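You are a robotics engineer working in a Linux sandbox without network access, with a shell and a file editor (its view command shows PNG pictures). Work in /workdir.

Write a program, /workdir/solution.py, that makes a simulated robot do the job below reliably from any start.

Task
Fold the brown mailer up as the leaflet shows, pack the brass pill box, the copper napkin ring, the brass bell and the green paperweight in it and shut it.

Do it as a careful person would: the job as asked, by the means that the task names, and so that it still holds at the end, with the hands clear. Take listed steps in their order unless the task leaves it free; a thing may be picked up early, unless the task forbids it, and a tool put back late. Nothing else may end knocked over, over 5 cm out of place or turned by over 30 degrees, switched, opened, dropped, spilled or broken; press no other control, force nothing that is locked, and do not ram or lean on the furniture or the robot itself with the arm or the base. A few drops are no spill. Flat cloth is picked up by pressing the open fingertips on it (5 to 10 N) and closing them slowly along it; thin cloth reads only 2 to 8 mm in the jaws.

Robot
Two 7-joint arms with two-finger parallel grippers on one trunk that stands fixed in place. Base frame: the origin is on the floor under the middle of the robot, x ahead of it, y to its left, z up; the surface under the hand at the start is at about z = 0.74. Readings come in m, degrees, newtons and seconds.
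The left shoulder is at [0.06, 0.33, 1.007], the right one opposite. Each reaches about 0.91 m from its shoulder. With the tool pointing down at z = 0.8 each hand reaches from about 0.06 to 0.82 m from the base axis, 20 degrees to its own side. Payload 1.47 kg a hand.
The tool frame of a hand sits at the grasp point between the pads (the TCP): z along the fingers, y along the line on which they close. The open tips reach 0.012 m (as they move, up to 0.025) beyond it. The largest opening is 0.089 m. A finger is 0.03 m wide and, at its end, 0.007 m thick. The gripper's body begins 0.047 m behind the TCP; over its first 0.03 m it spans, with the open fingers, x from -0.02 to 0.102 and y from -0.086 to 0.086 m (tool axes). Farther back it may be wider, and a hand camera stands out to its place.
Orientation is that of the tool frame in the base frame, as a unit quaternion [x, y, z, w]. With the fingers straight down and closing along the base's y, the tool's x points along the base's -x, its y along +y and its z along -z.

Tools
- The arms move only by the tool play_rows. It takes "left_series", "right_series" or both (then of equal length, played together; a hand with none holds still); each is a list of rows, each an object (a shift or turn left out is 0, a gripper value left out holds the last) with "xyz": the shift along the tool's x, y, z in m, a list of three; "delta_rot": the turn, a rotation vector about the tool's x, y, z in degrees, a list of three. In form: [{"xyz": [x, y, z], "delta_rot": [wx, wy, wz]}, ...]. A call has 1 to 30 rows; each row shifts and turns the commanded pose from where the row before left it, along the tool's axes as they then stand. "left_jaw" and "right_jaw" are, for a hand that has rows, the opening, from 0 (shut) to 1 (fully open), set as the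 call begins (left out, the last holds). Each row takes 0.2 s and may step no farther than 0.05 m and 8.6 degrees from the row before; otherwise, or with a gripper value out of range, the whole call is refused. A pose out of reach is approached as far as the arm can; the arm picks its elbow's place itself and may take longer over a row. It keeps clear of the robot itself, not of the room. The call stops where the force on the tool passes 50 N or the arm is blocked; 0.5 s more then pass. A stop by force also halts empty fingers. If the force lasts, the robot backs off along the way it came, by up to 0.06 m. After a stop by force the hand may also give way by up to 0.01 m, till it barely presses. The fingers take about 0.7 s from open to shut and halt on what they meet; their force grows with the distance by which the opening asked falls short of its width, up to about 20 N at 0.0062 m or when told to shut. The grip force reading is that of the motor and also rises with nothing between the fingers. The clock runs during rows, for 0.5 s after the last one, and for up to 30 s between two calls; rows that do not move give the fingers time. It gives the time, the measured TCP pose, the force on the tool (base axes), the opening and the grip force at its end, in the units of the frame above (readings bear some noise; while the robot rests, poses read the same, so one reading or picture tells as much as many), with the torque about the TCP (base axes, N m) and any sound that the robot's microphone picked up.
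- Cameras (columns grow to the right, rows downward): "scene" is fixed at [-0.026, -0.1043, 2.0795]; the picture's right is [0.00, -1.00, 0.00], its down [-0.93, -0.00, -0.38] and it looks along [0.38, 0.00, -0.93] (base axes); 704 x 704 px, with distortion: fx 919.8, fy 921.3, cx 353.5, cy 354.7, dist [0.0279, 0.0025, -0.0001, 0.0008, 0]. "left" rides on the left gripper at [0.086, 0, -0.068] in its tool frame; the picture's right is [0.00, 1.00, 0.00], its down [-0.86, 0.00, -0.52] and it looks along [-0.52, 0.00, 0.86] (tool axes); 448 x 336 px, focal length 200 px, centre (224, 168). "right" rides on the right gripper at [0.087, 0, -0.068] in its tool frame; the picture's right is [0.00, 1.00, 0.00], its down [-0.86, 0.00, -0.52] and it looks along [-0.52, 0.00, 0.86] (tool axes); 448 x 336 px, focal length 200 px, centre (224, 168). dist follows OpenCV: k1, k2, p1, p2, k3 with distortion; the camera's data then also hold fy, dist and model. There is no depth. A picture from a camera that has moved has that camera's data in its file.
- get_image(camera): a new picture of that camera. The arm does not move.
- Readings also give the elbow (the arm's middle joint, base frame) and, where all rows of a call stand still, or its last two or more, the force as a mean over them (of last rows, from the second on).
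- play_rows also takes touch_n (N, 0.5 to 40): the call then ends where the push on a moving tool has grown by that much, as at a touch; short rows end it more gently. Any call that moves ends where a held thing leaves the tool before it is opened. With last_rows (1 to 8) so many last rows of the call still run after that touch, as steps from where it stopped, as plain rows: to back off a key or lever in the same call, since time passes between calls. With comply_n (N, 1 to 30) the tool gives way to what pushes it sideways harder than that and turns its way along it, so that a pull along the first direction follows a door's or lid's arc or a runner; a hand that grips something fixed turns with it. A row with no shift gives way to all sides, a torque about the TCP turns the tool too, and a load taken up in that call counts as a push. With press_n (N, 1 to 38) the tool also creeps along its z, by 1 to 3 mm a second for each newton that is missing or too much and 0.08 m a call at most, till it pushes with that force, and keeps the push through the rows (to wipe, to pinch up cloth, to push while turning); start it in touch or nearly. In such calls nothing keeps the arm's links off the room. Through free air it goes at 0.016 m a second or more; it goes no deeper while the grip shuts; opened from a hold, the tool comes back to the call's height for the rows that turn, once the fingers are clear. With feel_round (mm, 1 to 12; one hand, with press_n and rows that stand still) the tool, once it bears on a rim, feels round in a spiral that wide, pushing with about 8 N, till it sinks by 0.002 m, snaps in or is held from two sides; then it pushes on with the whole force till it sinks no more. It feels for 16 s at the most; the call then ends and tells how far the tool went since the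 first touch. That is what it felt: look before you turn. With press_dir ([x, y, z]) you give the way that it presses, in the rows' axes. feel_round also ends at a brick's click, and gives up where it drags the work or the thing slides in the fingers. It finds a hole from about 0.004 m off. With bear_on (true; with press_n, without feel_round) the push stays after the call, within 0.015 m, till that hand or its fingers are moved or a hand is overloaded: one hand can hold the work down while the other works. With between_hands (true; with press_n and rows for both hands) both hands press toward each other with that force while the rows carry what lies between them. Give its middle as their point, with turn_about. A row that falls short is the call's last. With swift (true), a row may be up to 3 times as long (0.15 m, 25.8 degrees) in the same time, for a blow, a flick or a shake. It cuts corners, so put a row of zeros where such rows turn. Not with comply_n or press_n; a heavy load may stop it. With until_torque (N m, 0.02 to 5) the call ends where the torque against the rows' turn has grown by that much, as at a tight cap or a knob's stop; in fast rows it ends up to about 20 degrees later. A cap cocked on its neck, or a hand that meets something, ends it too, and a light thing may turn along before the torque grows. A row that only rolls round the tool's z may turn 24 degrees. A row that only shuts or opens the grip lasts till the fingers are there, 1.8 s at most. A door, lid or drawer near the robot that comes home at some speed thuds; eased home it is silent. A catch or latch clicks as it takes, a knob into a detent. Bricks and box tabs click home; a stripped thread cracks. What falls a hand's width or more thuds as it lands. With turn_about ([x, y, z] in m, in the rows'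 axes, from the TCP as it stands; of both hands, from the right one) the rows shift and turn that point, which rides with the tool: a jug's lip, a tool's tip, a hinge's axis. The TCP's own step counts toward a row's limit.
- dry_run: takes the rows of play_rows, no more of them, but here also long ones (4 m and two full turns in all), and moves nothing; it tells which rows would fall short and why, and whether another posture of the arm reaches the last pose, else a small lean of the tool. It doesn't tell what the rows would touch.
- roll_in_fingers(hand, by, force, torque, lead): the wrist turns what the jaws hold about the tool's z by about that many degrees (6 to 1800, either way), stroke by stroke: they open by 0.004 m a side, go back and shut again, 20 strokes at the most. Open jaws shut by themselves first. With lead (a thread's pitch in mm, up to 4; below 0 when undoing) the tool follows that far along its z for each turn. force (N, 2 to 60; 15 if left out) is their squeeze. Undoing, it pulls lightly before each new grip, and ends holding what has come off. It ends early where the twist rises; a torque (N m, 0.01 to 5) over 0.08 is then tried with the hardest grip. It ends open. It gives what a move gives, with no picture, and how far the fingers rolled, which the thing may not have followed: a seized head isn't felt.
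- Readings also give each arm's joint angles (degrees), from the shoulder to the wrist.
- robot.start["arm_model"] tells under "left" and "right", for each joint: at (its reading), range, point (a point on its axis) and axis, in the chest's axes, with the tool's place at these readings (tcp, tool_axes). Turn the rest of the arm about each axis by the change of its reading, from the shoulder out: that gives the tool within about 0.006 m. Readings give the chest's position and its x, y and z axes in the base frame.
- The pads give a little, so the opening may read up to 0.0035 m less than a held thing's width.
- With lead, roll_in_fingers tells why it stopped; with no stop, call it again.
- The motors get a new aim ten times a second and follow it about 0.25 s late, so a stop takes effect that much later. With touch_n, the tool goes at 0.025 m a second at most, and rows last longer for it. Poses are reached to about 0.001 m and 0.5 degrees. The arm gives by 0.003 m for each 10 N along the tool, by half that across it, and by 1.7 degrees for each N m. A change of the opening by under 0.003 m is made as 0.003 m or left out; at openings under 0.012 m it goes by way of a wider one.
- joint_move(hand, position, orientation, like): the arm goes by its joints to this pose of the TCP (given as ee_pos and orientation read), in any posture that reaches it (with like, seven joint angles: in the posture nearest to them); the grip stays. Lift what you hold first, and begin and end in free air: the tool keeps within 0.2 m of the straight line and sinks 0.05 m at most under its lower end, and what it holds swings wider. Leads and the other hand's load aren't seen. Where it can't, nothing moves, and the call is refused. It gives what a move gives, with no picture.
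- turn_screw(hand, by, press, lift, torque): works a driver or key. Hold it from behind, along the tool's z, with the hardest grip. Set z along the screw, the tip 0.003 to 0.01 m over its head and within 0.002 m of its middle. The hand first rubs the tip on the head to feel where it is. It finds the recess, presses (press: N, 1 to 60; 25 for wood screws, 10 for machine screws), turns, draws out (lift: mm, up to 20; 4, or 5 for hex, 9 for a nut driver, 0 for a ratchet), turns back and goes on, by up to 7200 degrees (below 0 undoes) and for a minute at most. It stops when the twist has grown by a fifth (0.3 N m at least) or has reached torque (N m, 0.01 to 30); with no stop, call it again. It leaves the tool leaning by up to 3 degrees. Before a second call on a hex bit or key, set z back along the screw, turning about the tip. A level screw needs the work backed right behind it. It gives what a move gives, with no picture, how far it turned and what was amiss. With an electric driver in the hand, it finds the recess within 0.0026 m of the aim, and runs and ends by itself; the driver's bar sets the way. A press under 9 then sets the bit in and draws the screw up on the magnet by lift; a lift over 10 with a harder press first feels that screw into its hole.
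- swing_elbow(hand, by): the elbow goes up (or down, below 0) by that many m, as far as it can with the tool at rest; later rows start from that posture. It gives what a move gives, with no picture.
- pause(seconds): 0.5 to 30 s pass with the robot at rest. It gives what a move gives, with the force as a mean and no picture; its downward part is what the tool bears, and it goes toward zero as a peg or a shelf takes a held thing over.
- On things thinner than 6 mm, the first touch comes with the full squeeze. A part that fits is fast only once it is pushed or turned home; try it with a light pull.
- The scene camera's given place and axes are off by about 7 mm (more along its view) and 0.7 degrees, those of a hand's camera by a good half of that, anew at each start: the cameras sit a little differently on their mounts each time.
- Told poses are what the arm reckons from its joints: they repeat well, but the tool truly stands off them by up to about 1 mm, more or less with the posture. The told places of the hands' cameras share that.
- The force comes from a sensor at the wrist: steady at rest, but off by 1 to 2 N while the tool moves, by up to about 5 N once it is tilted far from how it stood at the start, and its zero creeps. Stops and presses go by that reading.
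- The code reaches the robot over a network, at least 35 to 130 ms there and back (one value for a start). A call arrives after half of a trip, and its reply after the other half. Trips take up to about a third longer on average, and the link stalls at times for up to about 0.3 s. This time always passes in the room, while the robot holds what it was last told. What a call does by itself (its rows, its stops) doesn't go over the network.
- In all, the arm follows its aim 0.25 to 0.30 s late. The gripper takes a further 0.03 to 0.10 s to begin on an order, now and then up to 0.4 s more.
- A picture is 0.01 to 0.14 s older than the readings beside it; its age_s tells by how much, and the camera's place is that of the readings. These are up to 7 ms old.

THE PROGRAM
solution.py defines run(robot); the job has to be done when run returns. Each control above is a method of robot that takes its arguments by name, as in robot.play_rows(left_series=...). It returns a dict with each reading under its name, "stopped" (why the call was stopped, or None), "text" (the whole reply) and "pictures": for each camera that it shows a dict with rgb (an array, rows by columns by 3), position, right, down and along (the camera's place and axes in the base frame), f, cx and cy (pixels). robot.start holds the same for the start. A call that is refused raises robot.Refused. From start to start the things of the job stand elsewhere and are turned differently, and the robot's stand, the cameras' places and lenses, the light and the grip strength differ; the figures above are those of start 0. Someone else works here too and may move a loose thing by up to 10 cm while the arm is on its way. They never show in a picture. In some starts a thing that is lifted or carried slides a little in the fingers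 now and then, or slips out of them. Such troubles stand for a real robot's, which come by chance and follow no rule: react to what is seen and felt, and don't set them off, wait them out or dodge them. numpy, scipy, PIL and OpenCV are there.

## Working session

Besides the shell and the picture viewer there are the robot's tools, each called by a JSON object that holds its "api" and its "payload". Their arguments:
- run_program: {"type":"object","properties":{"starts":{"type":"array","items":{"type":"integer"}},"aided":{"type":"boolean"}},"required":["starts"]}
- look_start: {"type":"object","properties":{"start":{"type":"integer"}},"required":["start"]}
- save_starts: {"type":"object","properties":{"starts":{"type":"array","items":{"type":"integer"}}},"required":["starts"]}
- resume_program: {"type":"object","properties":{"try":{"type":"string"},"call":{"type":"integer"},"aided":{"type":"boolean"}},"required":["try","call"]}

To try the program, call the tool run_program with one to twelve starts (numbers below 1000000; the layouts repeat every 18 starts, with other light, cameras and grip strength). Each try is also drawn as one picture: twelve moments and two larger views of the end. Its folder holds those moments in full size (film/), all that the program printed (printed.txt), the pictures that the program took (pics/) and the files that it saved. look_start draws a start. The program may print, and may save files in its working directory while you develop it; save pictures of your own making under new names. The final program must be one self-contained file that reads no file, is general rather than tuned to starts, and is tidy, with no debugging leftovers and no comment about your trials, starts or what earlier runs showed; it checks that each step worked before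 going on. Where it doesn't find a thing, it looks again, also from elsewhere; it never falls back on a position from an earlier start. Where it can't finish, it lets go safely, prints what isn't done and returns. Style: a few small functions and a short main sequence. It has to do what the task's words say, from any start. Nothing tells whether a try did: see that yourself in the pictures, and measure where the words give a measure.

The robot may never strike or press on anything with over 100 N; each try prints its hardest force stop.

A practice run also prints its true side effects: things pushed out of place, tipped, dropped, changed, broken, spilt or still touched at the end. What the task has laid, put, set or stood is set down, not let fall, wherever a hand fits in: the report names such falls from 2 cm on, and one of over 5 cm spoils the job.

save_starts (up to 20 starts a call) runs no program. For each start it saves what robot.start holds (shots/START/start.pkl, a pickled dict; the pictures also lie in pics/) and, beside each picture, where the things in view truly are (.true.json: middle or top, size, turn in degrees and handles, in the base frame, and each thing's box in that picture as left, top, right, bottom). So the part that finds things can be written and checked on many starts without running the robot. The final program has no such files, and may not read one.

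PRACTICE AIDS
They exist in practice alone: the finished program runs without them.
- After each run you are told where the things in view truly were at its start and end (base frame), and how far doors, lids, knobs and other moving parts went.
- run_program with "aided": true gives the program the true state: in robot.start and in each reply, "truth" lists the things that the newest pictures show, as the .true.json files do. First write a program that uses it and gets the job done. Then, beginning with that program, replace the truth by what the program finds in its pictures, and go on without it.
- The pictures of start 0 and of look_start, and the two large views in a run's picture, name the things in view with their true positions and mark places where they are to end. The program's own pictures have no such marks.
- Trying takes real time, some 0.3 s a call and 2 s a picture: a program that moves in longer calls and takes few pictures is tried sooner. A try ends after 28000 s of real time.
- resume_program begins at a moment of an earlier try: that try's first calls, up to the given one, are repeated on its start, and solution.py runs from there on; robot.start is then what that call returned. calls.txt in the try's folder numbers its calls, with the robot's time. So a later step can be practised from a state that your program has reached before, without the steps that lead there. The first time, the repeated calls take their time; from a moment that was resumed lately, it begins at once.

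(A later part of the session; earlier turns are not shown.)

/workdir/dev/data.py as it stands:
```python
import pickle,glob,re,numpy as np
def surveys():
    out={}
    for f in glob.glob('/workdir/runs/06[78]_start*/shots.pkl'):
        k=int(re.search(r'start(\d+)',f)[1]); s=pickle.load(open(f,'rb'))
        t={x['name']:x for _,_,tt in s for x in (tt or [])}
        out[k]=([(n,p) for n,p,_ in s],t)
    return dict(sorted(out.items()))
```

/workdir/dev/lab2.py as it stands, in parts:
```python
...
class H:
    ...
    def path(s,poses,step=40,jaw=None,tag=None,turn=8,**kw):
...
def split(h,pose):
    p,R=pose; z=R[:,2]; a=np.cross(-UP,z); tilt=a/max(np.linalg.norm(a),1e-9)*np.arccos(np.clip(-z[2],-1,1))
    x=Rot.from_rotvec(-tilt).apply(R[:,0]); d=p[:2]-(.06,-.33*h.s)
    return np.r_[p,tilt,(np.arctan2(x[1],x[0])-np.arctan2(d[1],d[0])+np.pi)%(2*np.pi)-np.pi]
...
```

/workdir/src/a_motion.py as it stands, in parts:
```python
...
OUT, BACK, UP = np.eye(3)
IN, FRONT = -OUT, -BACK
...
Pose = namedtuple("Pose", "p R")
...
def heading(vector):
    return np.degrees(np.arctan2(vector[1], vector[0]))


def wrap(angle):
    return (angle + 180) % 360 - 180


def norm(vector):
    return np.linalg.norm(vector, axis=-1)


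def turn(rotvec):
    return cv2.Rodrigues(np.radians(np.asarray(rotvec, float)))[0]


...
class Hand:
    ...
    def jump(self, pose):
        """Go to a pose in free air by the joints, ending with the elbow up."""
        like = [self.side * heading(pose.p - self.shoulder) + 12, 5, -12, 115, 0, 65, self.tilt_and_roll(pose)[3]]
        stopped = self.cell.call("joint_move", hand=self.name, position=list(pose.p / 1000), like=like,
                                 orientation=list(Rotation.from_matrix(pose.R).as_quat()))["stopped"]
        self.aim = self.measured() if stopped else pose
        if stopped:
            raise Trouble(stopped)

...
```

View /tmp/a.png

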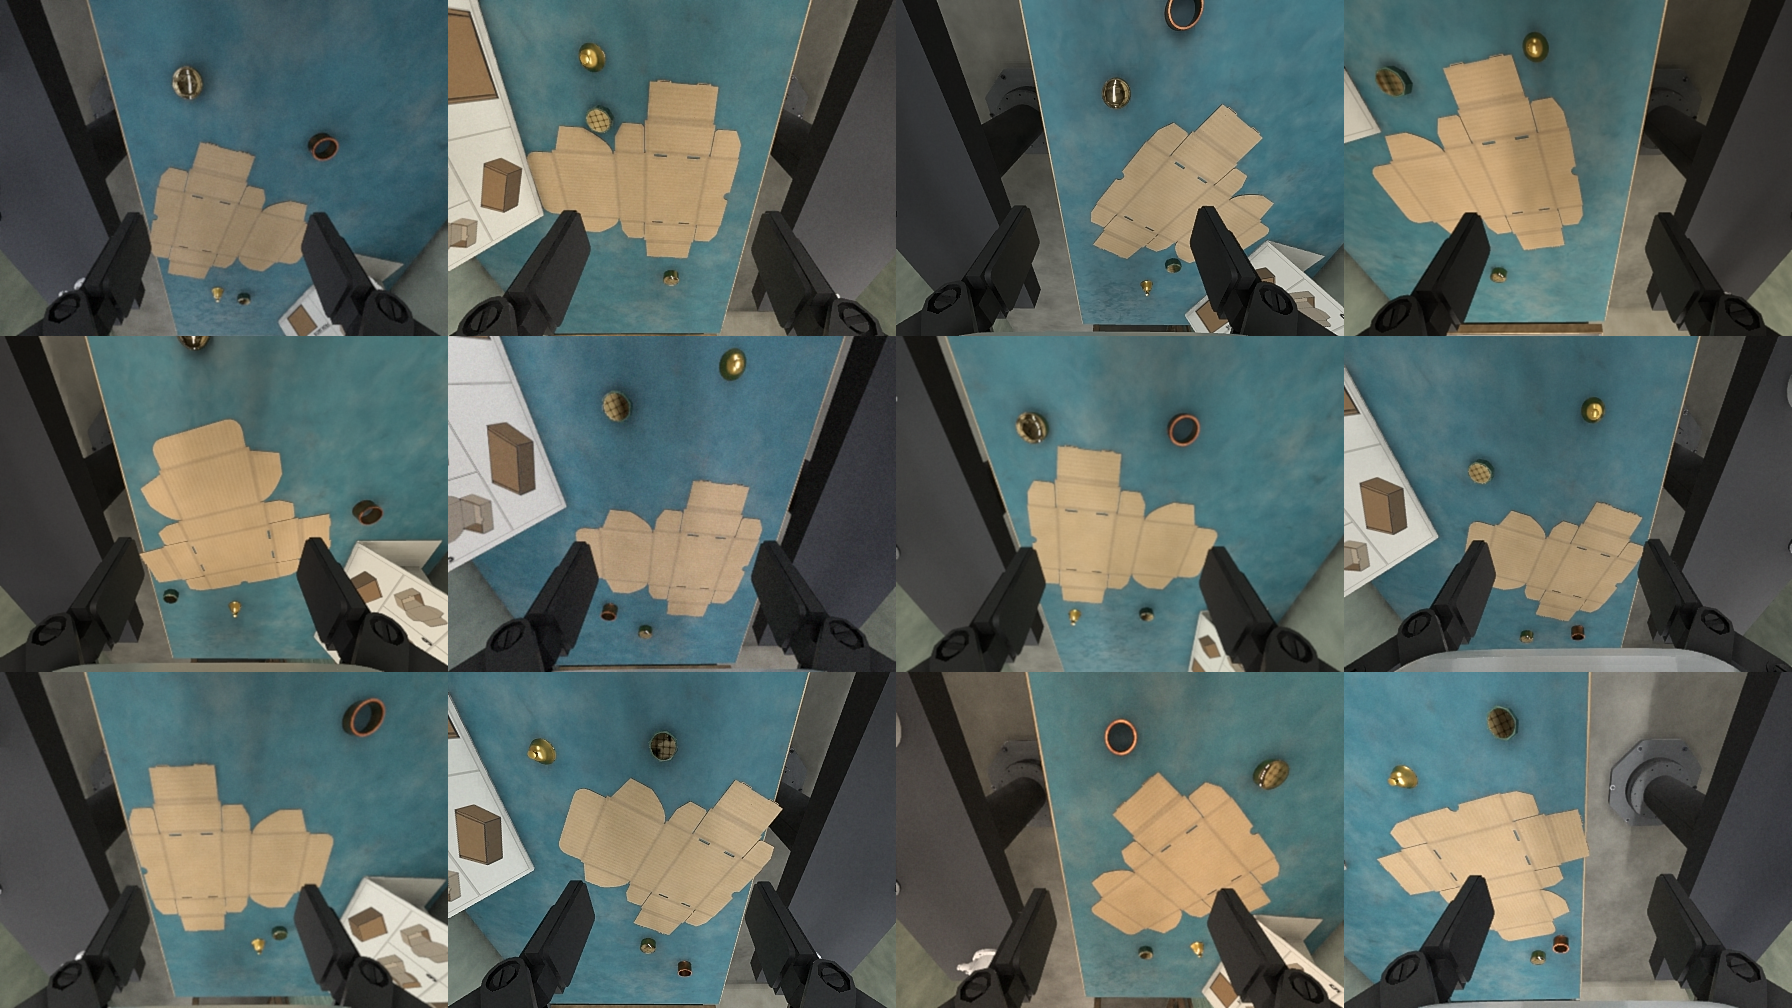

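```bash
cd /workdir && python3 - <<'E'
import pickle,glob
for i in range(18):
    d=pickle.load(open(f'shots/{i}/start.pkl','rb'))
    print(i,[(c,p['f'],p['cx'],p['cy'],'dist' in p,p['rgb'].shape[:2]) for c,p in d['pictures'].items() if c!='scene'],d['left_ee_pos'],d['right_ee_pos'])
E
cat > src/b_vision.py <<'E'


# ---------------------------------------------------------------------------------------- vision

def both_halves(*points):
    return [*points, *[(-u, v) for u, v in points[::-1]]]


def blank_panels():
    """For each panel: its parent, the way it points from its crease, the crease's place, its outline."""
    panels = {"floor": (None, BACK, 0, both_halves((93.2, -59), (93.2, 59))),
              "front": ("floor", FRONT, 59, both_halves((90, -59), (90, -116))),
              "back": ("floor", BACK, 59, both_halves((90, 59), (90, 117))),
              "lid": ("back", BACK, 117, both_halves((81.5, 117), (81.5, 231.6))),
              "tuck": ("lid", BACK, 231.6, both_halves((77, 231.6), (77, 265), (72, 277), (60, 282)))}
    flaps = {"front ear": ("front", 90, [(90, -61), (144, -61), (144, -100), (120, -113), (90, -114)]),
             "back ear": ("back", 90, [(90, 61), (144, 61), (144, 100), (120, 113), (90, 114)]),
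             "wing": ("lid", 81.5, [(81.5, 117), (90, 120), (110, 138), (130, 168), (130, 207), (81.5, 225)]),
             "wall": ("floor", 93.2, [(93.2, -59), (151.2, -59), (151.2, 59), (93.2, 59)]),
             "top": ("{} wall", 151.2, [(151.2, -59), (158.2, -59), (158.2, 59), (151.2, 59)]),
             "inner": ("{} top", 158.2, [(158.2, -55), (214, -53), (214, 53), (158.2, 55)])}
    for side, sign in (("left", -1), ("right", 1)):
        for name, (parent, crease, outline) in flaps.items():
            panels[f"{side} {name}"] = (parent.format(side), sign * OUT, crease, np.multiply(outline, (sign, 1)))
    return panels


PANELS = blank_panels()
CARD = 3
SLABS = [np.c_[np.tile(np.resize(panel[3], (8, 2)), (2, 1)), np.repeat((0, CARD), 8)] for panel in PANELS.values()]


class Mailer:
    """Where the mailer stands and how far each of its creases is folded."""

    def __init__(self, x, y, z, yaw, *folds):
        self.origin, self.yaw = np.array([x, y, z], float), yaw
        self.folds = dict(zip(PANELS, folds or np.zeros(len(PANELS))))

    def numbers(self):
        return np.r_[self.origin, self.yaw, list(self.folds.values())]

    def frame(self):
        return self.origin, turn(self.yaw * UP)

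    def slabs(self):
        """The corners of all panels in the base frame."""
        poses = {None: Pose(*self.frame())}
        for name, (parent, way, crease, _) in PANELS.items():
            (p, R), hinge = poses[parent], crease * way + CARD / 2 * UP
            folded = R @ turn(self.folds[name] * np.array([way[1], -way[0], 0]))
            poses[name] = Pose(p + (R - folded) @ hinge, folded)
        return np.array([poses[name].p + slab @ poses[name].R.T for name, slab in zip(PANELS, SLABS)])


class View:
    """A hand camera's picture, sorted into warm card and cool table, and the border between them."""

    def __init__(self, hand, picture):
        self.hand, self.place = hand, np.array(picture["position"]) * 1000
        self.axes = np.column_stack([picture[axis] for axis in ("right", "down", "along")])
        self.focus, self.centre = picture["f"], (picture["cx"] - 0.5, picture["cy"] - 0.5)
        red, _, blue = cv2.split(cv2.GaussianBlur(np.float32(picture["rgb"]), (0, 0), 0.7))
        self.warmth = (red - blue) / (red + blue + 20)
        self.card = ndimage.binary_opening(self.warmth > 0.07, np.ones((4, 4)))
        self.table = ndimage.binary_opening(self.warmth < -0.08, np.ones((3, 3)))
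        self.border = self.find_border(red - blue)

    def find_border(self, shade):
        level = shade - (ndimage.maximum_filter(shade, 5) + ndimage.minimum_filter(shade, 5)) / 2
        slope = np.dstack(np.gradient(shade))
        on = ndimage.maximum_filter(self.card, 5) & ndimage.maximum_filter(self.table, 5)
        on &= abs(level) < norm(slope) / 2
        return (np.argwhere(on) - slope[on] * (level[on] / norm(slope[on]) ** 2)[:, None])[:, ::-1]

    def project(self, points):
        seen = ((points - self.place) @ self.axes - self.hand.mount[:3]) @ turn(self.hand.mount[3:])
        return seen[..., :2] / np.maximum(seen[..., 2:], 10) * self.focus + self.centre

    def read(self, layer, points):
        """The values of a layer of the picture at these points; 0 for those out of view."""
        column, row = np.moveaxis(np.rint(self.project(points)).astype(int) + 1, -1, 0)
        return np.pad(layer, 1)[row.clip(0, layer.shape[0] + 1), column.clip(0, layer.shape[1] + 1)]

    def outside(self, slabs, pixels):
        """How far each pixel lies outside the outline of the slabs."""
        corners = self.project(slabs)
        edges = np.diff(corners[:, :9], axis=1)
        axes = np.hstack([edges[:, :2], edges[..., ::-1] * (1, -1)])
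        axes /= norm(axes)[..., None]
        spans, along = axes @ corners.swapaxes(1, 2), axes @ pixels.T
        low, high = spans.min(2, keepdims=True), spans.max(2, keepdims=True)
        return np.maximum(along - high, low - along).max(1).min(0)


def search(mailer, views, shift, spin):
    """The place, within this shift and spin, at which the mailer covers most card and least table."""
    slabs = mailer.slabs() - mailer.origin
    points = np.unique((0.8 * slabs[:, :8] + 0.2 * slabs.mean(1, keepdims=True)).reshape(-1, 3), axis=0)
    shifts = np.mgrid[-shift:shift + 1:10, -shift:shift + 1:10, :1].reshape(3, -1).T + mailer.origin
    spins = np.arange(-spin, spin + 1, 6)
    scores = [sum(view.read(1 * view.card - view.table, shifts[:, None] + points @ turn(by * UP).T).sum(1)
                  for view in views) for by in spins]
    best_spin, best_shift = np.unravel_index(np.argmax(scores), np.shape(scores))
    return Mailer(*shifts[best_shift], mailer.yaw + spins[best_spin], *mailer.folds.values())


def fit(mailer, views, slack, hands=()):
    """Match the mailer's outline to the borders seen; the mounts of these hands' cameras are found too."""
    guess = np.r_[mailer.numbers(), np.zeros(6 * len(hands))]
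    scale = np.r_[30, 30, 0, 10, [slack.get(name, 0) for name in PANELS], ([4] * 3 + [0.4] * 3) * len(hands)]
    steps = np.diag(scale)[scale > 0]

    def unpack(x):
        numbers, *mounts = np.split(guess + x @ steps, 4 + len(PANELS) + 6 * np.arange(len(hands)))
        for hand, mount in zip(hands, mounts):
            hand.mount = mount
        return Mailer(*numbers)

    def gaps(x):
        slabs = unpack(x).slabs()
        return np.concatenate([view.outside(slabs, view.border[::3]) for view in views])

    x, free = np.zeros(len(steps)), np.eye(len(steps))
    for reach in (10, 10, 8, 6, 5, 4, 3, 2, 2, 1, 1, 1):
        gap = gaps(x)
        slopes = np.array([gaps(x + nudge) - gap for nudge in free / 100]) * 100
        weighted = slopes / (1 + (gap / reach) ** 2) ** 2 / reach
        x -= np.linalg.solve(weighted @ slopes.T + free, weighted @ gap + x)
    return unpack(x)
E
cat > dev/v1.py <<'E'
import sys,time; sys.path.insert(0,'dev')
from data import *
exec(open('src/a_motion.py').read()+open('src/b_vision.py').read())
np.set_printoptions(precision=2,suppress=True,linewidth=170)
class Hd:
    def __init__(s,n): s.name=n; s.mount=np.zeros(6)
def true_pose(t):
    m=t['brown mailer']; c=np.array(m['centre'][:2])*1000
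    P=lambda n:np.array(t['brown mailer '+n]['pivot'][:2])*1000
    C=lambda n:np.array(t['brown mailer '+n]['centre'][:2])*1000
    cs=[c];d=0
    for n in('outer wall','wall top','inner wall'):
        for F in(P,C): cs.append((F('left '+n)+F('right '+n))/2); d=d+F('right '+n)-F('left '+n)
    return np.mean(cs,0),heading(d)
if __name__=='__main__':
  res={}
  for k,(shots,t) in surveys().items():
    H={n:Hd(n) for n in('left','right')}
    t0=time.time(); V=[View(H[n],p) for n,p in shots]
    m=search(Mailer(500,0,740,-90),V[6:],200,180); t1=time.time()
    f=fit(m,V,{},list(H.values())); t2=time.time()
    c,y=true_pose(t); g=np.concatenate([v.outside(f.slabs(),v.border) for v in V])
    print(k,(m.origin[:2]-c).round(),round(wrap(m.yaw-y)),f.origin[:2]-c,round(wrap(f.yaw-y),2),H['left'].mount,H['right'].mount,len(g),'%.2f %.2f t %.1f %.1f'%((abs(g)<1).mean(),np.median(abs(g)),t1-t0,t2-t1))
    res[k]=(f.numbers(),H['left'].mount,H['right'].mount)
  pickle.dump(res,open('/tmp/cal.pkl','wb'))
E
OMP_NUM_THREADS=1 python3 dev/v1.py
```

```text
0 [('right', 200.3, 224.0, 168.0, False, (336, 448)), ('left', 200.3, 224.0, 168.0, False, (336, 448))] [0.4476, 0.1171, 1.0508] [0.4584, -0.2288, 0.9958]
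1 [('right', 200.3, 224.0, 168.0, False, (336, 448)), ('left', 200.3, 224.0, 168.0, False, (336, 448))] [0.4436, 0.1325, 1.0318] [0.4299, -0.1716, 1.0221]
2 [('right', 200.3, 224.0, 168.0, False, (336, 448)), ('left', 200.3, 224.0, 168.0, False, (336, 448))] [0.5607, 0.3336, 1.0176] [0.4272, -0.178, 1.0572]
3 [('right', 200.3, 224.0, 168.0, False, (336, 448)), ('left', 200.3, 224.0, 168.0, False, (336, 448))] [0.4531, 0.0937, 1.0019] [0.4329, -0.2706, 1.0168]
4 [('right', 200.3, 224.0, 168.0, False, (336, 448)), ('left', 200.3, 224.0, 168.0, False, (336, 448))] [0.4414, 0.1394, 1.0313] [0.4324, -0.1661, 1.0355]
5 [('right', 200.3, 224.0, 168.0, False, (336, 448)), ('left', 200.3, 224.0, 168.0, False, (336, 448))] [0.4289, 0.1742, 1.0481] [0.5026, -0.2314, 0.9941]
6 [('right', 200.3, 224.0, 168.0, False, (336, 448)), ('left', 200.3, 224.0, 168.0, False, (336, 448))] [0.4366, 0.1549, 1.0411] [0.5578, -0.3351, 1.0221]
7 [('right', 200.3, 224.0, 168.0, False, (336, 448)), ('left', 200.3, 224.0, 168.0, False, (336, 448))] [0.5607, 0.3243, 1.0257] [0.4361, -0.1555, 0.9946]
8 [('right', 200.3, 224.0, 168.0, False, (336, 448)), ('left', 200.3, 224.0, 168.0, False, (336, 448))] [0.4661, 0.1779, 0.9761] [0.4169, -0.2007, 1.0331]
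9 [('right', 200.3, 224.0, 168.0, False, (336, 448)), ('left', 200.3, 224.0, 168.0, False, (336, 448))] [0.4227, 0.1878, 1.0588] [0.4412, -0.1404, 1.0278]
10 [('right', 200.3, 224.0, 168.0, False, (336, 448)), ('left', 200.3, 224.0, 168.0, False, (336, 448))] [0.3721, 0.2749, 1.0811] [0.4563, -0.0752, 1.0126]
11 [('right', 200.3, 224.0, 168.0, False, (336, 448)), ('left', 200.3, 224.0, 168.0, False, (336, 448))] [0.435, 0.1597, 1.0117] [0.4182, -0.1985, 1.0189]
12 [('right', 200.3, 224.0, 168.0, False, (336, 448)), ('left', 200.3, 224.0, 168.0, False, (336, 448))] [0.4631, 0.2623, 0.9978] [0.5054, -0.0899, 1.0493]
13 [('right', 200.3, 224.0, 168.0, False, (336, 448)), ('left', 200.3, 224.0, 168.0, False, (336, 448))] [0.4348, 0.1591, 1.0697] [0.3728, -0.1211, 1.0687]
14 [('right', 200.3, 224.0, 168.0, False, (336, 448)), ('left', 200.3, 224.0, 168.0, False, (336, 448))] [0.4365, 0.153, 1.0281] [0.4321, -0.1657, 1.0758]
15 [('right', 200.3, 224.0, 168.0, False, (336, 448)), ('left', 200.3, 224.0, 168.0, False, (336, 448))] [0.4584, 0.2743, 1.0265] [0.4432, -0.1323, 1.0305]
16 [('right', 200.3, 224.0, 168.0, False, (336, 448)), ('left', 200.3, 224.0, 168.0, False, (336, 448))] [0.3691, 0.1309, 1.0762] [0.4172, -0.2005, 1.0626]
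17 [('right', 200.3, 224.0, 168.0, False, (336, 448)), ('left', 200.3, 224.0, 168.0, False, (336, 448))] [0.4812, 0.2146, 0.9874] [0.4123, -0.21, 1.0506]
0 [-1.  2.] -2 [ 0.27 -0.04] -0.02 [-1.24 -0.46 -1.83  0.24  0.08  0.02] [ 0.26 -2.34  1.35 -0.5   0.13  0.09] 6763 0.59 0.65 t 1.2 0.3
1 [ 2. -1.] -1 [-0.58 -1.07] 0.02 [-0.42  1.34  2.99  0.39 -0.42 -0.01] [ 0.16 -0.46  9.73  0.13  0.09 -0.34] 8944 0.41 4.53 t 0.8 0.3
2 [1. 2.] -2 [-0.92 -1.22] 0.01 [ 3.67  2.57 -0.39  0.35 -0.21  0.22] [ 1.02 -2.81  0.26 -0.16  0.05  0.31] 6697 0.56 0.70 t 0.7 0.3
3 [ 2. -2.] 2 [-0.34 -0.18] 0.15 [-0.24  3.06 -1.39  0.02  0.07  0.4 ] [-1.02 -1.97  6.33  0.11  0.52 -0.36] 9154 0.41 20.90 t 0.8 0.3Traceback (most recent call last):
  File "/workdir/dev/v1.py", line 22, in <module>
    c,y=true_pose(t); g=np.concatenate([v.outside(f.slabs(),v.border) for v in V])
        ~~~~~~~~~^^^
  File "/workdir/dev/v1.py", line 13, in true_pose
    for F in(P,C): cs.append((F('left '+n)+F('right '+n))/2); d=d+F('right '+n)-F('left '+n)
                                           ~^^^^^^^^^^^^
  File "/workdir/dev/v1.py", line 9, in <lambda>
    P=lambda n:np.array(t['brown mailer '+n]['pivot'][:2])*1000
                        ~^^^^^^^^^^^^^^^^^^^
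KeyError: 'brown mailer right outer wall'
```

```bash
cd /workdir && python3 - <<'E'
s=open('dev/v1.py').read()
a=s.index('def true_pose'); b=s.index("if __name__")
s=s[:a]+'''def true_pose(t):
    A=[(0,0)];B=[t['brown mailer']['centre'][:2]]
    for sd,k in(('left',-1),('right',1)):
        for n,u in(('outer wall',93.2),('wall top',151.2),('inner wall',158.2)):
            x=t.get(f'brown mailer {sd} {n}')
            if x: A.append((k*u,0)); B.append(x['pivot'][:2])
    for n,v in(('front wall',-59),('back wall',59),('lid',117)):
        x=t.get('brown mailer '+n)
        if x: A.append((0,v)); B.append(x['pivot'][:2])
    A=np.array(A)@(1,1j); B=np.array(B)@(1000,1000j)
    r=((B-B.mean())*(A-A.mean()).conj()).sum(); r/=abs(r); c=B.mean()-r*A.mean()
    return np.array([c.real,c.imag]),np.degrees(np.angle(r))
def overlay(v,rgb,m,z=2):
    im=cv2.resize(rgb,None,fx=z,fy=z,interpolation=cv2.INTER_CUBIC); S=m.slabs()
    for q in v.project(S): cv2.polylines(im,[np.int32(((q[8:]+.5)*z-.5).clip(-3000,3000)*16)],False,(255,255,255),1,cv2.LINE_AA,4)
    g=v.outside(S,v.border)
    for p,e in zip(v.border,g):
        x,y=np.int32((p+.5)*z); im[y,x]=(0,255,0) if abs(e)<.5 else (255,0,0) if e>0 else (255,0,255)
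    return im
'''+s[b:]
open('dev/v1.py','w').write(s)
E
OMP_NUM_THREADS=1 python3 dev/v1.py; python3 - <<'E'
import sys; sys.path.insert(0,'dev')
from v1 import *
S=surveys(); C=pickle.load(open('/tmp/cal.pkl','rb')); k=3
H={n:Hd(n) for n in('left','right')}; H['left'].mount,H['right'].mount=C[k][1:]; m=Mailer(*C[k][0])
ims=[overlay(View(H[n],p),p['rgb'],m) for n,p in [S[k][0][i] for i in(0,1,3,7)]]
cv2.imwrite('/tmp/a.png',np.vstack([np.hstack(ims[:2]),np.hstack(ims[2:])])[...,::-1])
E
```

```text
0 [-1.  2.] -2 [ 0.27 -0.07] -0.05 [-1.24 -0.46 -1.83  0.24  0.08  0.02] [ 0.26 -2.34  1.35 -0.5   0.13  0.09] 6763 0.59 0.65 t 1.1 0.3
1 [ 2. -1.] -1 [-0.55 -1.1 ] 0.01 [-0.42  1.34  2.99  0.39 -0.42 -0.01] [ 0.16 -0.46  9.73  0.13  0.09 -0.34] 8944 0.41 4.53 t 0.8 0.3
2 [1. 2.] -2 [-0.94 -1.12] -0.01 [ 3.67  2.57 -0.39  0.35 -0.21  0.22] [ 1.02 -2.81  0.26 -0.16  0.05  0.31] 6697 0.56 0.70 t 0.7 0.3
3 [ 2. -2.] 3 [-0.31 -0.11] 0.2 [-0.24  3.06 -1.39  0.02  0.07  0.4 ] [-1.02 -1.97  6.33  0.11  0.52 -0.36] 9154 0.41 20.90 t 0.7 0.3
4 [1. 7.] 2 [1.09 1.6 ] 0.28 [ 1.69  3.1   2.5  -0.33  0.39 -0.4 ] [-2.    1.67  3.92  0.22  0.77 -0.03] 7912 0.44 1.50 t 0.8 0.3
5 [ 1. -8.] 2 [-0.06  0.99] -0.04 [-1.79 -1.48 -4.26  0.15 -0.16  0.22] [-2.25  2.66  1.53  0.51  0.23  0.18] 7628 0.58 0.75 t 0.9 0.3
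8 [ 1. -6.] 1 [1.26 1.04] -0.13 [ 0.71 -0.97  3.29  0.   -0.63  0.32] [ 1.87  0.46 -0.51 -0.31  0.29  0.57] 8627 0.49 1.06 t 0.9 0.3
10 [4. 4.] -1 [-1.32  1.35] 0.04 [-1.65  1.46  0.13  0.32 -0.44  0.11] [ 2.4   2.47 -9.48  0.07 -0.07  0.26] 6892 0.57 0.70 t 0.9 0.3
12 [-3. -2.] -2 [0.44 0.75] 0.01 [ 2.61 -3.98 -4.12  0.02  0.1   0.35] [ 1.64  0.55  0.06  0.03 -0.2  -0.21] 8212 0.45 1.53 t 0.9 0.3
13 [-3.  7.] -1 [-0.46 -1.13] 0.05 [-0.48  1.7  -6.42  0.06 -0.22 -0.09] [ 0.3  -1.38  1.02 -0.04  0.15 -0.32] 6117 0.56 0.74 t 1.1 0.3
15 [0. 3.] 3 [-1.7   0.47] -0.06 [-5.54 -4.38 -0.08 -0.03 -0.39  0.19] [3.14 1.47 1.65 0.37 0.3  0.43] 7924 0.43 3.86 t 1.1 0.3
16 [-9.  1.] -2 [-1.96  0.05] 0.17 [ 1.58 -0.05 -9.56  0.18 -0.02  0.2 ] [-2.15  3.6   3.22  0.31  0.2  -0.08] 6539 0.54 0.84 t 1.0 0.3
17 [-5. -4.] 1 [-0.8 -0.8] 0.07 [ 3.99  2.34  0.19  0.24 -0.31  0.44] [ 1.55  0.68  7.23  0.33 -0.03 -0.43] 8667 0.47 1.23 t 1.0 0.3
```

View /tmp/a.png

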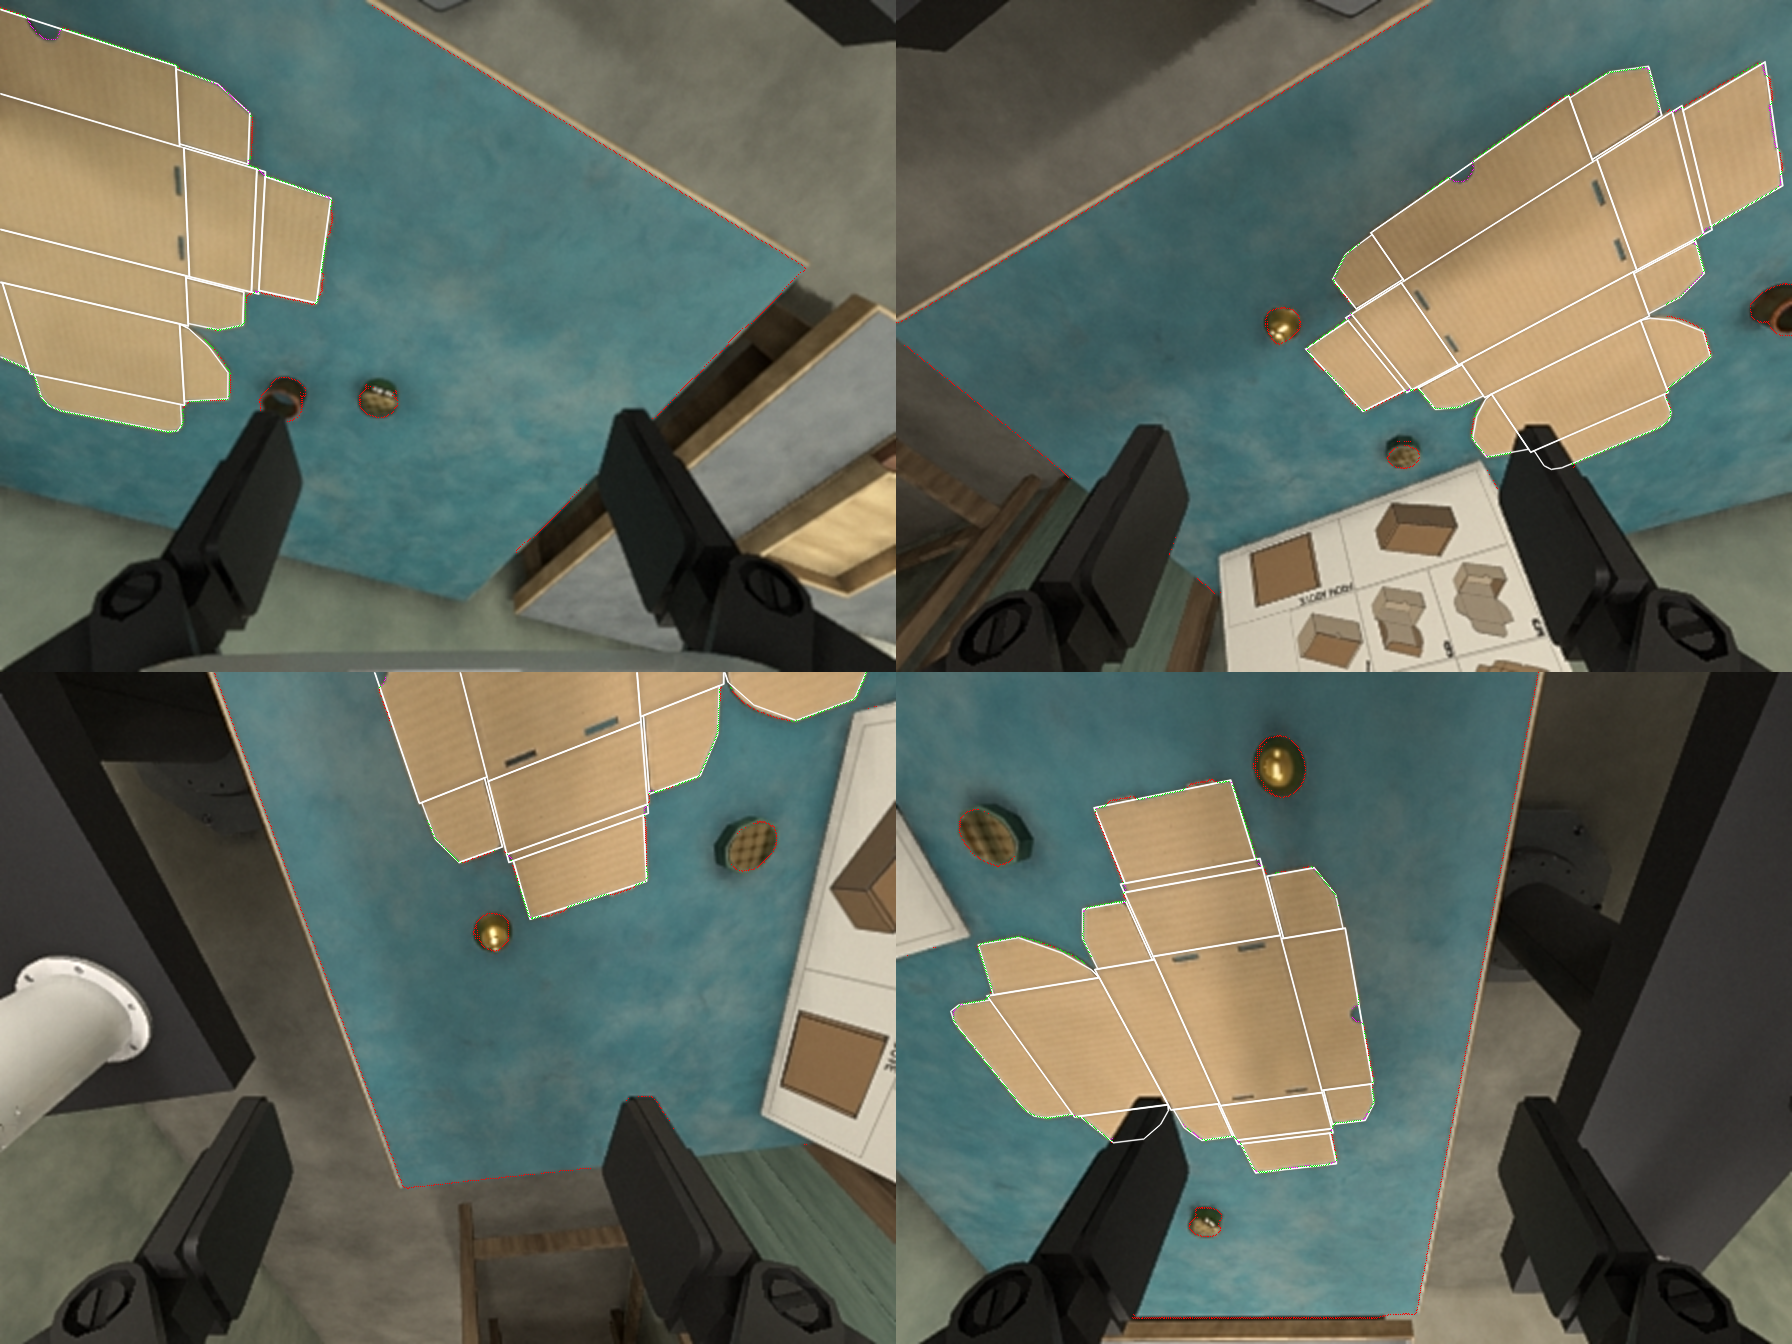

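```bash
cd /workdir && python3 - <<'E'
s=open('src/b_vision.py').read()
s=s.replace('''        seen = ((points - self.place) @ self.axes - self.hand.mount[:3]) @ turn(self.hand.mount[3:])
        return seen[..., :2] / np.maximum(seen[..., 2:], 10) * self.focus + self.centre
''','''        shift, tilt, zoom, bulge = np.split(self.hand.mount, (3, 6, 7))
        seen = ((points - self.place) @ self.axes - shift) @ turn(tilt)
        flat = seen[..., :2] / np.maximum(seen[..., 2], norm(seen) / 3)[..., None]
        return flat * (1 + zoom + bulge * norm(flat)[..., None] ** 2) * self.focus + self.centre
''')
s=s.replace("np.zeros(6 * len(hands))","np.zeros(8 * len(hands))").replace("([4] * 3 + [0.4] * 3) * len(hands)","[3, 3, 3, 0.3, 0.3, 0.3, 0.02, 0.02] * len(hands)").replace("6 * np.arange","8 * np.arange")
open('src/b_vision.py','w').write(s)
E
sed -i 's/np.zeros(6)/np.zeros(8)/; s/H\[.left.\].mount,H\[.right.\].mount,len(g)/*[(h.mount*[1,1,1,1,1,1,100,100]).round(1) for h in H.values()],len(g)/; s/np.median(abs(g))/g[abs(g)<1].std()/' dev/v1.py; OMP_NUM_THREADS=1 python3 dev/v1.py; cat > dev/v2.py <<'E'
import sys; sys.path.insert(0,'dev')
from v1 import *
S=surveys(); C=pickle.load(open('/tmp/cal.pkl','rb'))
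# mean rectified warmth, folded onto right half
U,Vv=np.meshgrid(np.arange(0,230,.25),np.arange(-125,292,.25),indexing='ij'); acc=0;cnt=0
for k in S:
    H={n:Hd(n) for n in('left','right')}; H['left'].mount,H['right'].mount=C[k][1:]; m=Mailer(*C[k][0]); o,R=m.frame()
    for n,p in S[k][0]:
        v=View(H[n],p)
        for sg in(1,-1):
            P=np.stack([U*sg,Vv,U*0+2],-1)[::4,::4]@R.T+o; q=np.float32(v.project(P)); d=P-v.place
            w=np.float32((norm(d[...,:2])<220)*(q[...,0]>2)*(q[...,0]<445)*(q[...,1]>2)*(q[...,1]<195))
            gy,gx=np.float32(np.mgrid[:U.shape[0],:U.shape[1]])/4
            q=cv2.remap(q,gx,gy,cv2.INTER_LINEAR); w=cv2.remap(w,gx,gy,cv2.INTER_LINEAR)
            acc=acc+cv2.remap(p['rgb'],q[...,0],q[...,1],cv2.INTER_CUBIC)*w[...,None]; cnt=cnt+w
A=acc/np.maximum(cnt,1e-3)[...,None]; np.save('/tmp/mean.npy',A); im=np.uint8(A).copy()
for pn in PANELS.values(): cv2.polylines(im,[np.int32([((v+125)*4,u*4) for u,v in pn[3]])],True,(255,255,255),1)
cv2.imwrite('/tmp/a.png',im[...,::-1])
sh=A[...,0]-A[...,2]; m=np.uint8(sh>(np.median(sh[:300,300:1400])+np.median(sh[700:900,1000:1600]))/2+4)
c=max(cv2.findContours(m,cv2.RETR_EXTERNAL,cv2.CHAIN_APPROX_NONE)[0],key=len)
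print([(float(y/4),float(x/4-125)) for x,y in cv2.approxPolyDP(c,2.2,True)[:,0]])
E
python3 dev/v2.py
```

```text
0 [-1.  2.] -2 [ 0.27 -0.1 ] -0.05 [-1.8  0.2 -2.4  0.3  0.2  0.  -0.3  0.7] [ 0.3 -2.1  2.1 -0.5  0.1  0.1 -0.2 -0. ] 6763 0.59 0.38 t 1.8 0.4
1 [ 2. -1.] -1 [-0.65 -1.24] 0.03 [-1.5  1.5  0.2  0.4 -0.3  0.   0.1  1.1] [-0.  -0.9  5.   0.   0.1 -0.3  1.2  0.3] 8944 0.41 0.39 t 1.3 0.4
2 [1. 2.] -2 [-0.79 -0.82] -0.06 [ 3.7  2.5 -1.6  0.3 -0.2  0.2  0.2  0.2] [ 0.6 -2.  -1.8 -0.1  0.1  0.3 -0.1  0.8] 6697 0.56 0.38 t 1.3 0.4
3 [ 2. -2.] 3 [-0.15 -0.41] 0.19 [ 0.9  3.9 -0.2  0.1 -0.   0.4 -0.9  0.9] [-0.9 -2.2  3.4  0.1  0.5 -0.3  0.6  0.3] 9154 0.40 0.38 t 1.1 0.5
4 [1. 7.] 2 [0.49 1.14] 0.08 [ 2.1  1.4  8.4 -0.5  0.3 -0.3 -1.  -0.9] [ 0.3  3.  -1.4  0.3  0.5 -0.1  0.7  1.2] 7912 0.47 0.40 t 1.5 0.4
5 [ 1. -8.] 2 [-0.13  0.91] -0.08 [-1.8 -1.7 -1.2  0.1 -0.2  0.3 -0.6 -0.4] [-1.8  3.3 -2.6  0.6  0.2  0.2  0.4  1.1] 7628 0.59 0.40 t 1.6 0.5
8 [ 1. -6.] 1 [0.98 1.21] -0.17 [ 0.4 -0.2  2.2  0.1 -0.6  0.4 -0.1  0.4] [ 2.4  2.4 -1.9 -0.   0.2  0.5 -0.4  0.9] 8627 0.50 0.39 t 1.4 0.4
10 [4. 4.] -1 [-1.28  1.18] 0.06 [-1.6  0.2  0.8  0.1 -0.4  0.1  0.1 -0.5] [ 1.6  4.  -5.5  0.3  0.   0.3 -1.6  1. ] 6892 0.57 0.38 t 1.5 0.4
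12 [-3. -2.] -2 [0.49 0.79] 0.03 [ 2.5 -3.5 -2.3  0.1  0.1  0.3 -0.5  0. ] [ 1.8  1.7 -2.8  0.2 -0.2 -0.2  0.1  0.9] 8212 0.45 0.39 t 1.8 0.4
13 [-3.  7.] -1 [-0.3  -1.11] 0.01 [-0.9  3.6 -3.5  0.3 -0.2 -0.1 -1.2  0.7] [ 0.4 -1.3  0.9 -0.   0.1 -0.3  0.   0. ] 6117 0.56 0.37 t 1.7 0.4
15 [0. 3.] 3 [-1.69  0.32] -0.06 [-5.1 -3.  -0.5  0.1 -0.5  0.2 -0.4  0.7] [ 3.2  0.6  0.3  0.2  0.3  0.4  0.5 -0.1] 7924 0.44 0.38 t 1.3 0.4
16 [-9.  1.] -2 [-1.99  0.3 ] 0.14 [ 1.4 -0.3 -6.5  0.2  0.   0.2 -0.6 -0.1] [-2.7  3.5 -0.7  0.3  0.3 -0.1  0.6  0.5] 6539 0.54 0.44 t 1.5 0.4
17 [-5. -4.] 1 [-0.7  -0.69] 0.06 [ 3.7  3.1 -0.5  0.3 -0.3  0.4 -0.3  0.7] [ 1.7 -0.6  7.2  0.2 -0.1 -0.4  0.3 -0.4] 8667 0.46 0.40 t 1.5 0.4
[(13.5, -116.5), (87.25, -116.75), (94.0, -114.5), (116.25, -113.25), (120.75, -112.25), (141.0, -101.25), (144.5, -98.0), (145.0, -68.5), (143.0, -63.25), (144.0, -61.25), (149.75, -60.25), (155.75, -56.0), (211.25, -53.25), (213.75, -51.0), (214.25, -44.75), (216.5, -38.5), (216.5, -22.75), (214.25, -17.0), (214.0, 14.75), (216.5, 23.5), (216.5, 38.5), (214.25, 44.75), (213.5, 52.0), (211.75, 53.5), (156.0, 56.25), (153.0, 57.5), (149.75, 60.5), (143.25, 61.75), (142.75, 63.5), (144.75, 69.25), (144.75, 93.5), (143.75, 99.0), (140.25, 101.75), (120.5, 112.5), (115.5, 113.5), (94.0, 114.75), (91.5, 115.5), (87.5, 118.75), (88.75, 120.5), (98.5, 125.5), (108.75, 134.5), (121.75, 152.0), (130.0, 167.0), (130.75, 170.25), (130.5, 205.5), (129.5, 207.75), (128.0, 208.75), (85.75, 223.75), (83.25, 225.75), (82.0, 230.75), (78.5, 233.0), (77.25, 235.0), (77.0, 261.75), (75.25, 269.5), (71.75, 275.0), (66.0, 279.75), (62.0, 281.5), (55.0, 282.75), (0.0, 282.75), (0.0, -106.0), (3.5, -106.5), (6.75, -108.5), (10.5, -114.5)]
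```

View /tmp/a.png

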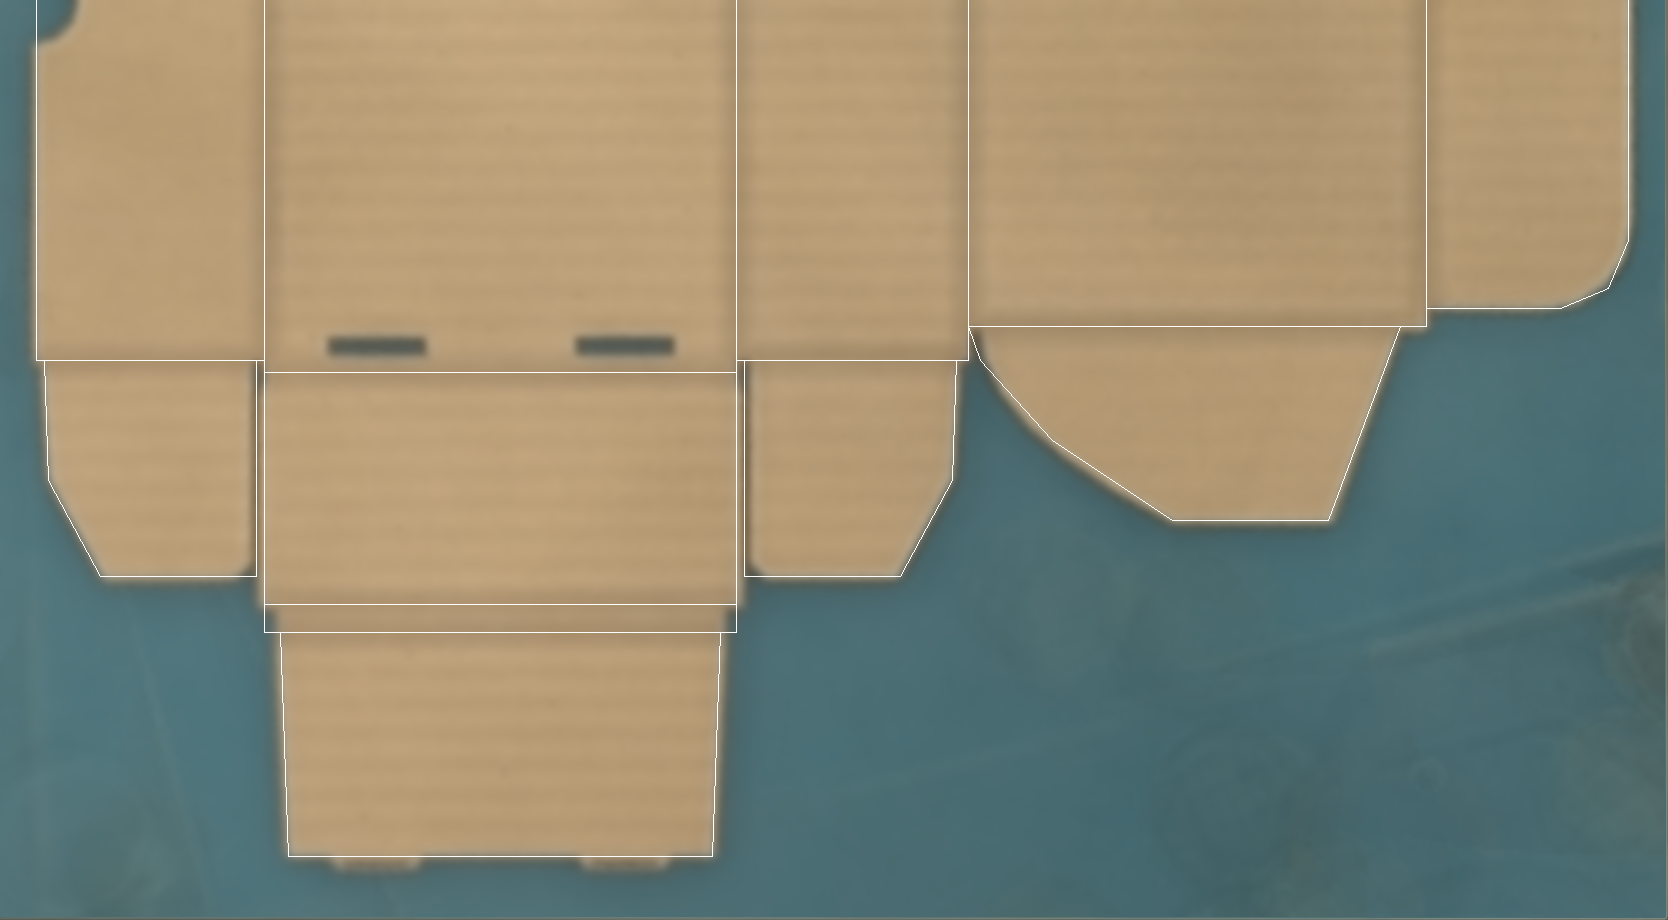

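```bash
cd /workdir && python3 - <<'E'
s=open('src/b_vision.py').read()
s=s.replace("(90, -116))","(90, -116.5))").replace("(77, 265), (72, 277), (60, 282))","(77, 266), (71, 277), (59, 282.7))")
s=s.replace("[(90, -61), (144, -61), (144, -100), (120, -113), (90, -114)]","[(90, -61), (144.7, -62), (144.7, -99.5), (119.5, -113), (90, -114.5)]")
s=s.replace("[(90, 61), (144, 61), (144, 100), (120, 113), (90, 114)]","[(90, 61), (144.7, 62), (144.7, 99.5), (119.5, 113), (90, 114.5)]")
s=s.replace("[(81.5, 117), (90, 120), (110, 138), (130, 168), (130, 207), (81.5, 225)]","[(81.5, 118), (98, 124.5), (113, 139), (130.6, 167), (130.6, 208), (81.5, 225)]")
s=s.replace("[(93.2, -59), (151.2, -59), (151.2, 59), (93.2, 59)]","[(93.2, -60.5), (151.2, -60.5), (151.2, 60.5), (93.2, 60.5)]")
s=s.replace("[(151.2, -59), (158.2, -59), (158.2, 59), (151.2, 59)]","[(151.2, -56), (158.2, -56), (158.2, 56), (151.2, 56)]")
s=s.replace("[(158.2, -55), (214, -53), (214, 53), (158.2, 55)]","[(158.2, -56), (214.7, -53.3), (214.7, 53.3), (158.2, 56)]")
open('src/b_vision.py','w').write(s)
E
OMP_NUM_THREADS=1 python3 dev/v1.py; cat > dev/v3.py <<'E'
import sys; sys.path.insert(0,'dev')
from v1 import *
S=surveys(); C=pickle.load(open('/tmp/cal.pkl','rb'))
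for k in S:
    m=Mailer(*C[k][0]); c,y=true_pose(S[k][1]); out=[]
    for n in('left','right'):
        h=Hd(n); V=[View(h,p) for nn,p in S[k][0] if nn==n]; f=fit(m,V,{},[h])
        out+=[f.origin[:2]-c,round(wrap(f.yaw-y),2),np.std([fit(f,[v],{}).origin[:2] for v in V if (abs(v.outside(f.slabs(),v.border))<1).sum()>250],0)]
    print(k,*out)
E
OMP_NUM_THREADS=1 python3 dev/v3.py
```

```text
0 [-1.  2.] -2 [0.21 0.21] -0.03 [-1.8 -1.8  0.1  0.1  0.2  0.  -0.2 -0. ] [ 0.3 -1.4  1.8 -0.4  0.1  0.1 -0.3 -0.1] 6763 0.63 0.28 t 1.7 0.4
1 [ 2. -1.] -1 [-0.08 -0.75] -0.04 [-2.2 -0.7  3.9  0.1 -0.2  0.   0.1  0.3] [ 0.2 -0.2  7.2  0.1  0.1 -0.2  0.5 -0.1] 8944 0.46 0.30 t 1.3 0.5
2 [1. 2.] -2 [-0.06 -0.71] -0.05 [ 3.6  2.8 -1.4  0.3 -0.1  0.1  0.1  0.1] [ 0.7 -2.1  0.2 -0.1  0.1  0.4 -0.4  0.3] 6697 0.60 0.29 t 1.3 0.4
3 [ 2. -2.] 3 [ 0.47 -0.23] 0.14 [ 0.5  3.2  1.8  0.1  0.   0.3 -1.1  0.4] [-0.6 -1.9  2.9  0.1  0.4 -0.2  0.5  0.3] 9154 0.43 0.29 t 1.4 0.4
4 [1. 7.] 2 [-0.05  0.96] 0.01 [ 1.8  2.8  5.4 -0.4  0.3 -0.2 -0.7 -0.5] [ 0.9  2.3 -0.8  0.2  0.5 -0.   0.7  1.1] 7912 0.51 0.31 t 1.4 0.4
5 [ 1. -8.] 2 [-0.24  0.68] -0.06 [-2.2 -1.1 -3.   0.2 -0.1  0.3 -0.5 -0.2] [-1.8  2.4  0.2  0.4  0.2  0.1  0.3  0.4] 7628 0.65 0.31 t 1.4 0.4
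8 [ 1. -6.] 1 [0.88 0.96] -0.12 [ 0.5 -0.3  3.5  0.1 -0.6  0.4 -0.3  0.1] [ 2.   1.6  0.  -0.2  0.3  0.5 -0.4  0.2] 8627 0.55 0.28 t 1.5 0.4
10 [4. 4.] -1 [-1.17  0.85] 0.08 [-1.7  1.2  0.1  0.2 -0.4  0.1 -0.  -0.4] [ 0.8  2.9 -3.9  0.1  0.1  0.3 -1.3  0.4] 6892 0.61 0.28 t 1.4 0.4
12 [-3.  8.] -2 [0.34 0.38] -0.03 [ 2.1 -2.8 -2.8  0.1  0.1  0.4 -0.6 -0.1] [ 2.  -0.1  1.1 -0.1 -0.2 -0.2  0.   0.1] 8212 0.51 0.29 t 1.4 0.4
13 [-3.  7.] -1 [-0.25 -0.83] -0.01 [-1.4  2.3 -2.4  0.1 -0.1 -0.2 -1.   0.2] [ 0.2 -0.7 -0.   0.   0.1 -0.3  0.1 -0.1] 6117 0.61 0.27 t 1.4 0.4
15 [0. 3.] 3 [-0.89  0.48] -0.06 [-5.4 -3.6  0.5  0.  -0.3  0.  -0.3 -0. ] [ 2.9  1.1  0.4  0.3  0.3  0.5  0.3 -0.1] 7924 0.49 0.30 t 1.4 0.4
16 [-9.  1.] -2 [-0.94  0.14] 0.16 [ 1.   0.1 -7.2  0.2  0.1  0.1 -0.7 -0. ] [-1.9  3.1 -0.2  0.2  0.2  0.   0.6  0.2] 6539 0.57 0.32 t 1.5 0.4
17 [ 5. -4.] 1 [-0.17 -0.61] 0.0 [ 3.3  1.9  1.   0.2 -0.2  0.3 -0.3  0.1] [ 1.9 -0.4  7.4  0.2 -0.1 -0.3  0.1 -0.4] 8667 0.52 0.30 t 1.4 0.4
0 [-0.08  0.85] -0.1 [0.05 0.02] [ 0.01 -0.11] 0.03 [0.21 0.18]
1 [0.36 0.83] 0.04 [0.23 0.14] [-0.35 -1.34] 0.07 [0.09 0.19]
2 [1.5  0.88] 0.29 [0.29 0.2 ] [-1.55 -0.84] 0.3 [0.08 0.1 ]
3 [1.88 1.25] 0.4 [0.16 0.19] [ 0.95 -0.93] -0.02 [0.15 0.36]
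4 [0.13 1.54] 0.04 [0.36 0.22] [-0.3  -0.58] -0.0 [0.16 0.1 ]
5 [0.57 1.  ] 0.18 [0.2  0.22] [-0.38 -0.71] 0.0 [0.08 0.12]
8 [1.67 1.38] 0.06 [0.29 0.1 ] [ 0.07 -0.21] 0.11 [0.11 0.1 ]
10 [-0.8   1.14] 0.2 [0.08 0.17] [-1.62 -0.68] 0.16 [0.17 0.05]
12 [0.43 0.78] -0.0 [0.28 0.1 ] [-0.61 -0.79] 0.19 [0.12 0.17]
13 [0.01 0.06] 0.03 [0.11 0.16] [ 0.27 -1.23] -0.15 [0.19 0.06]
15 [-0.59  1.5 ] 0.07 [0.15 0.06] [-0.87 -0.26] -0.02 [0.19 0.23]
16 [0.59 2.12] 0.36 [0.25 0.15] [-1.05 -0.37] 0.3 [0.2  0.07]
17 [0.73 0.39] 0.18 [0.12 0.05] [-0.15 -1.3 ] 0.05 [0.12 0.21]
```

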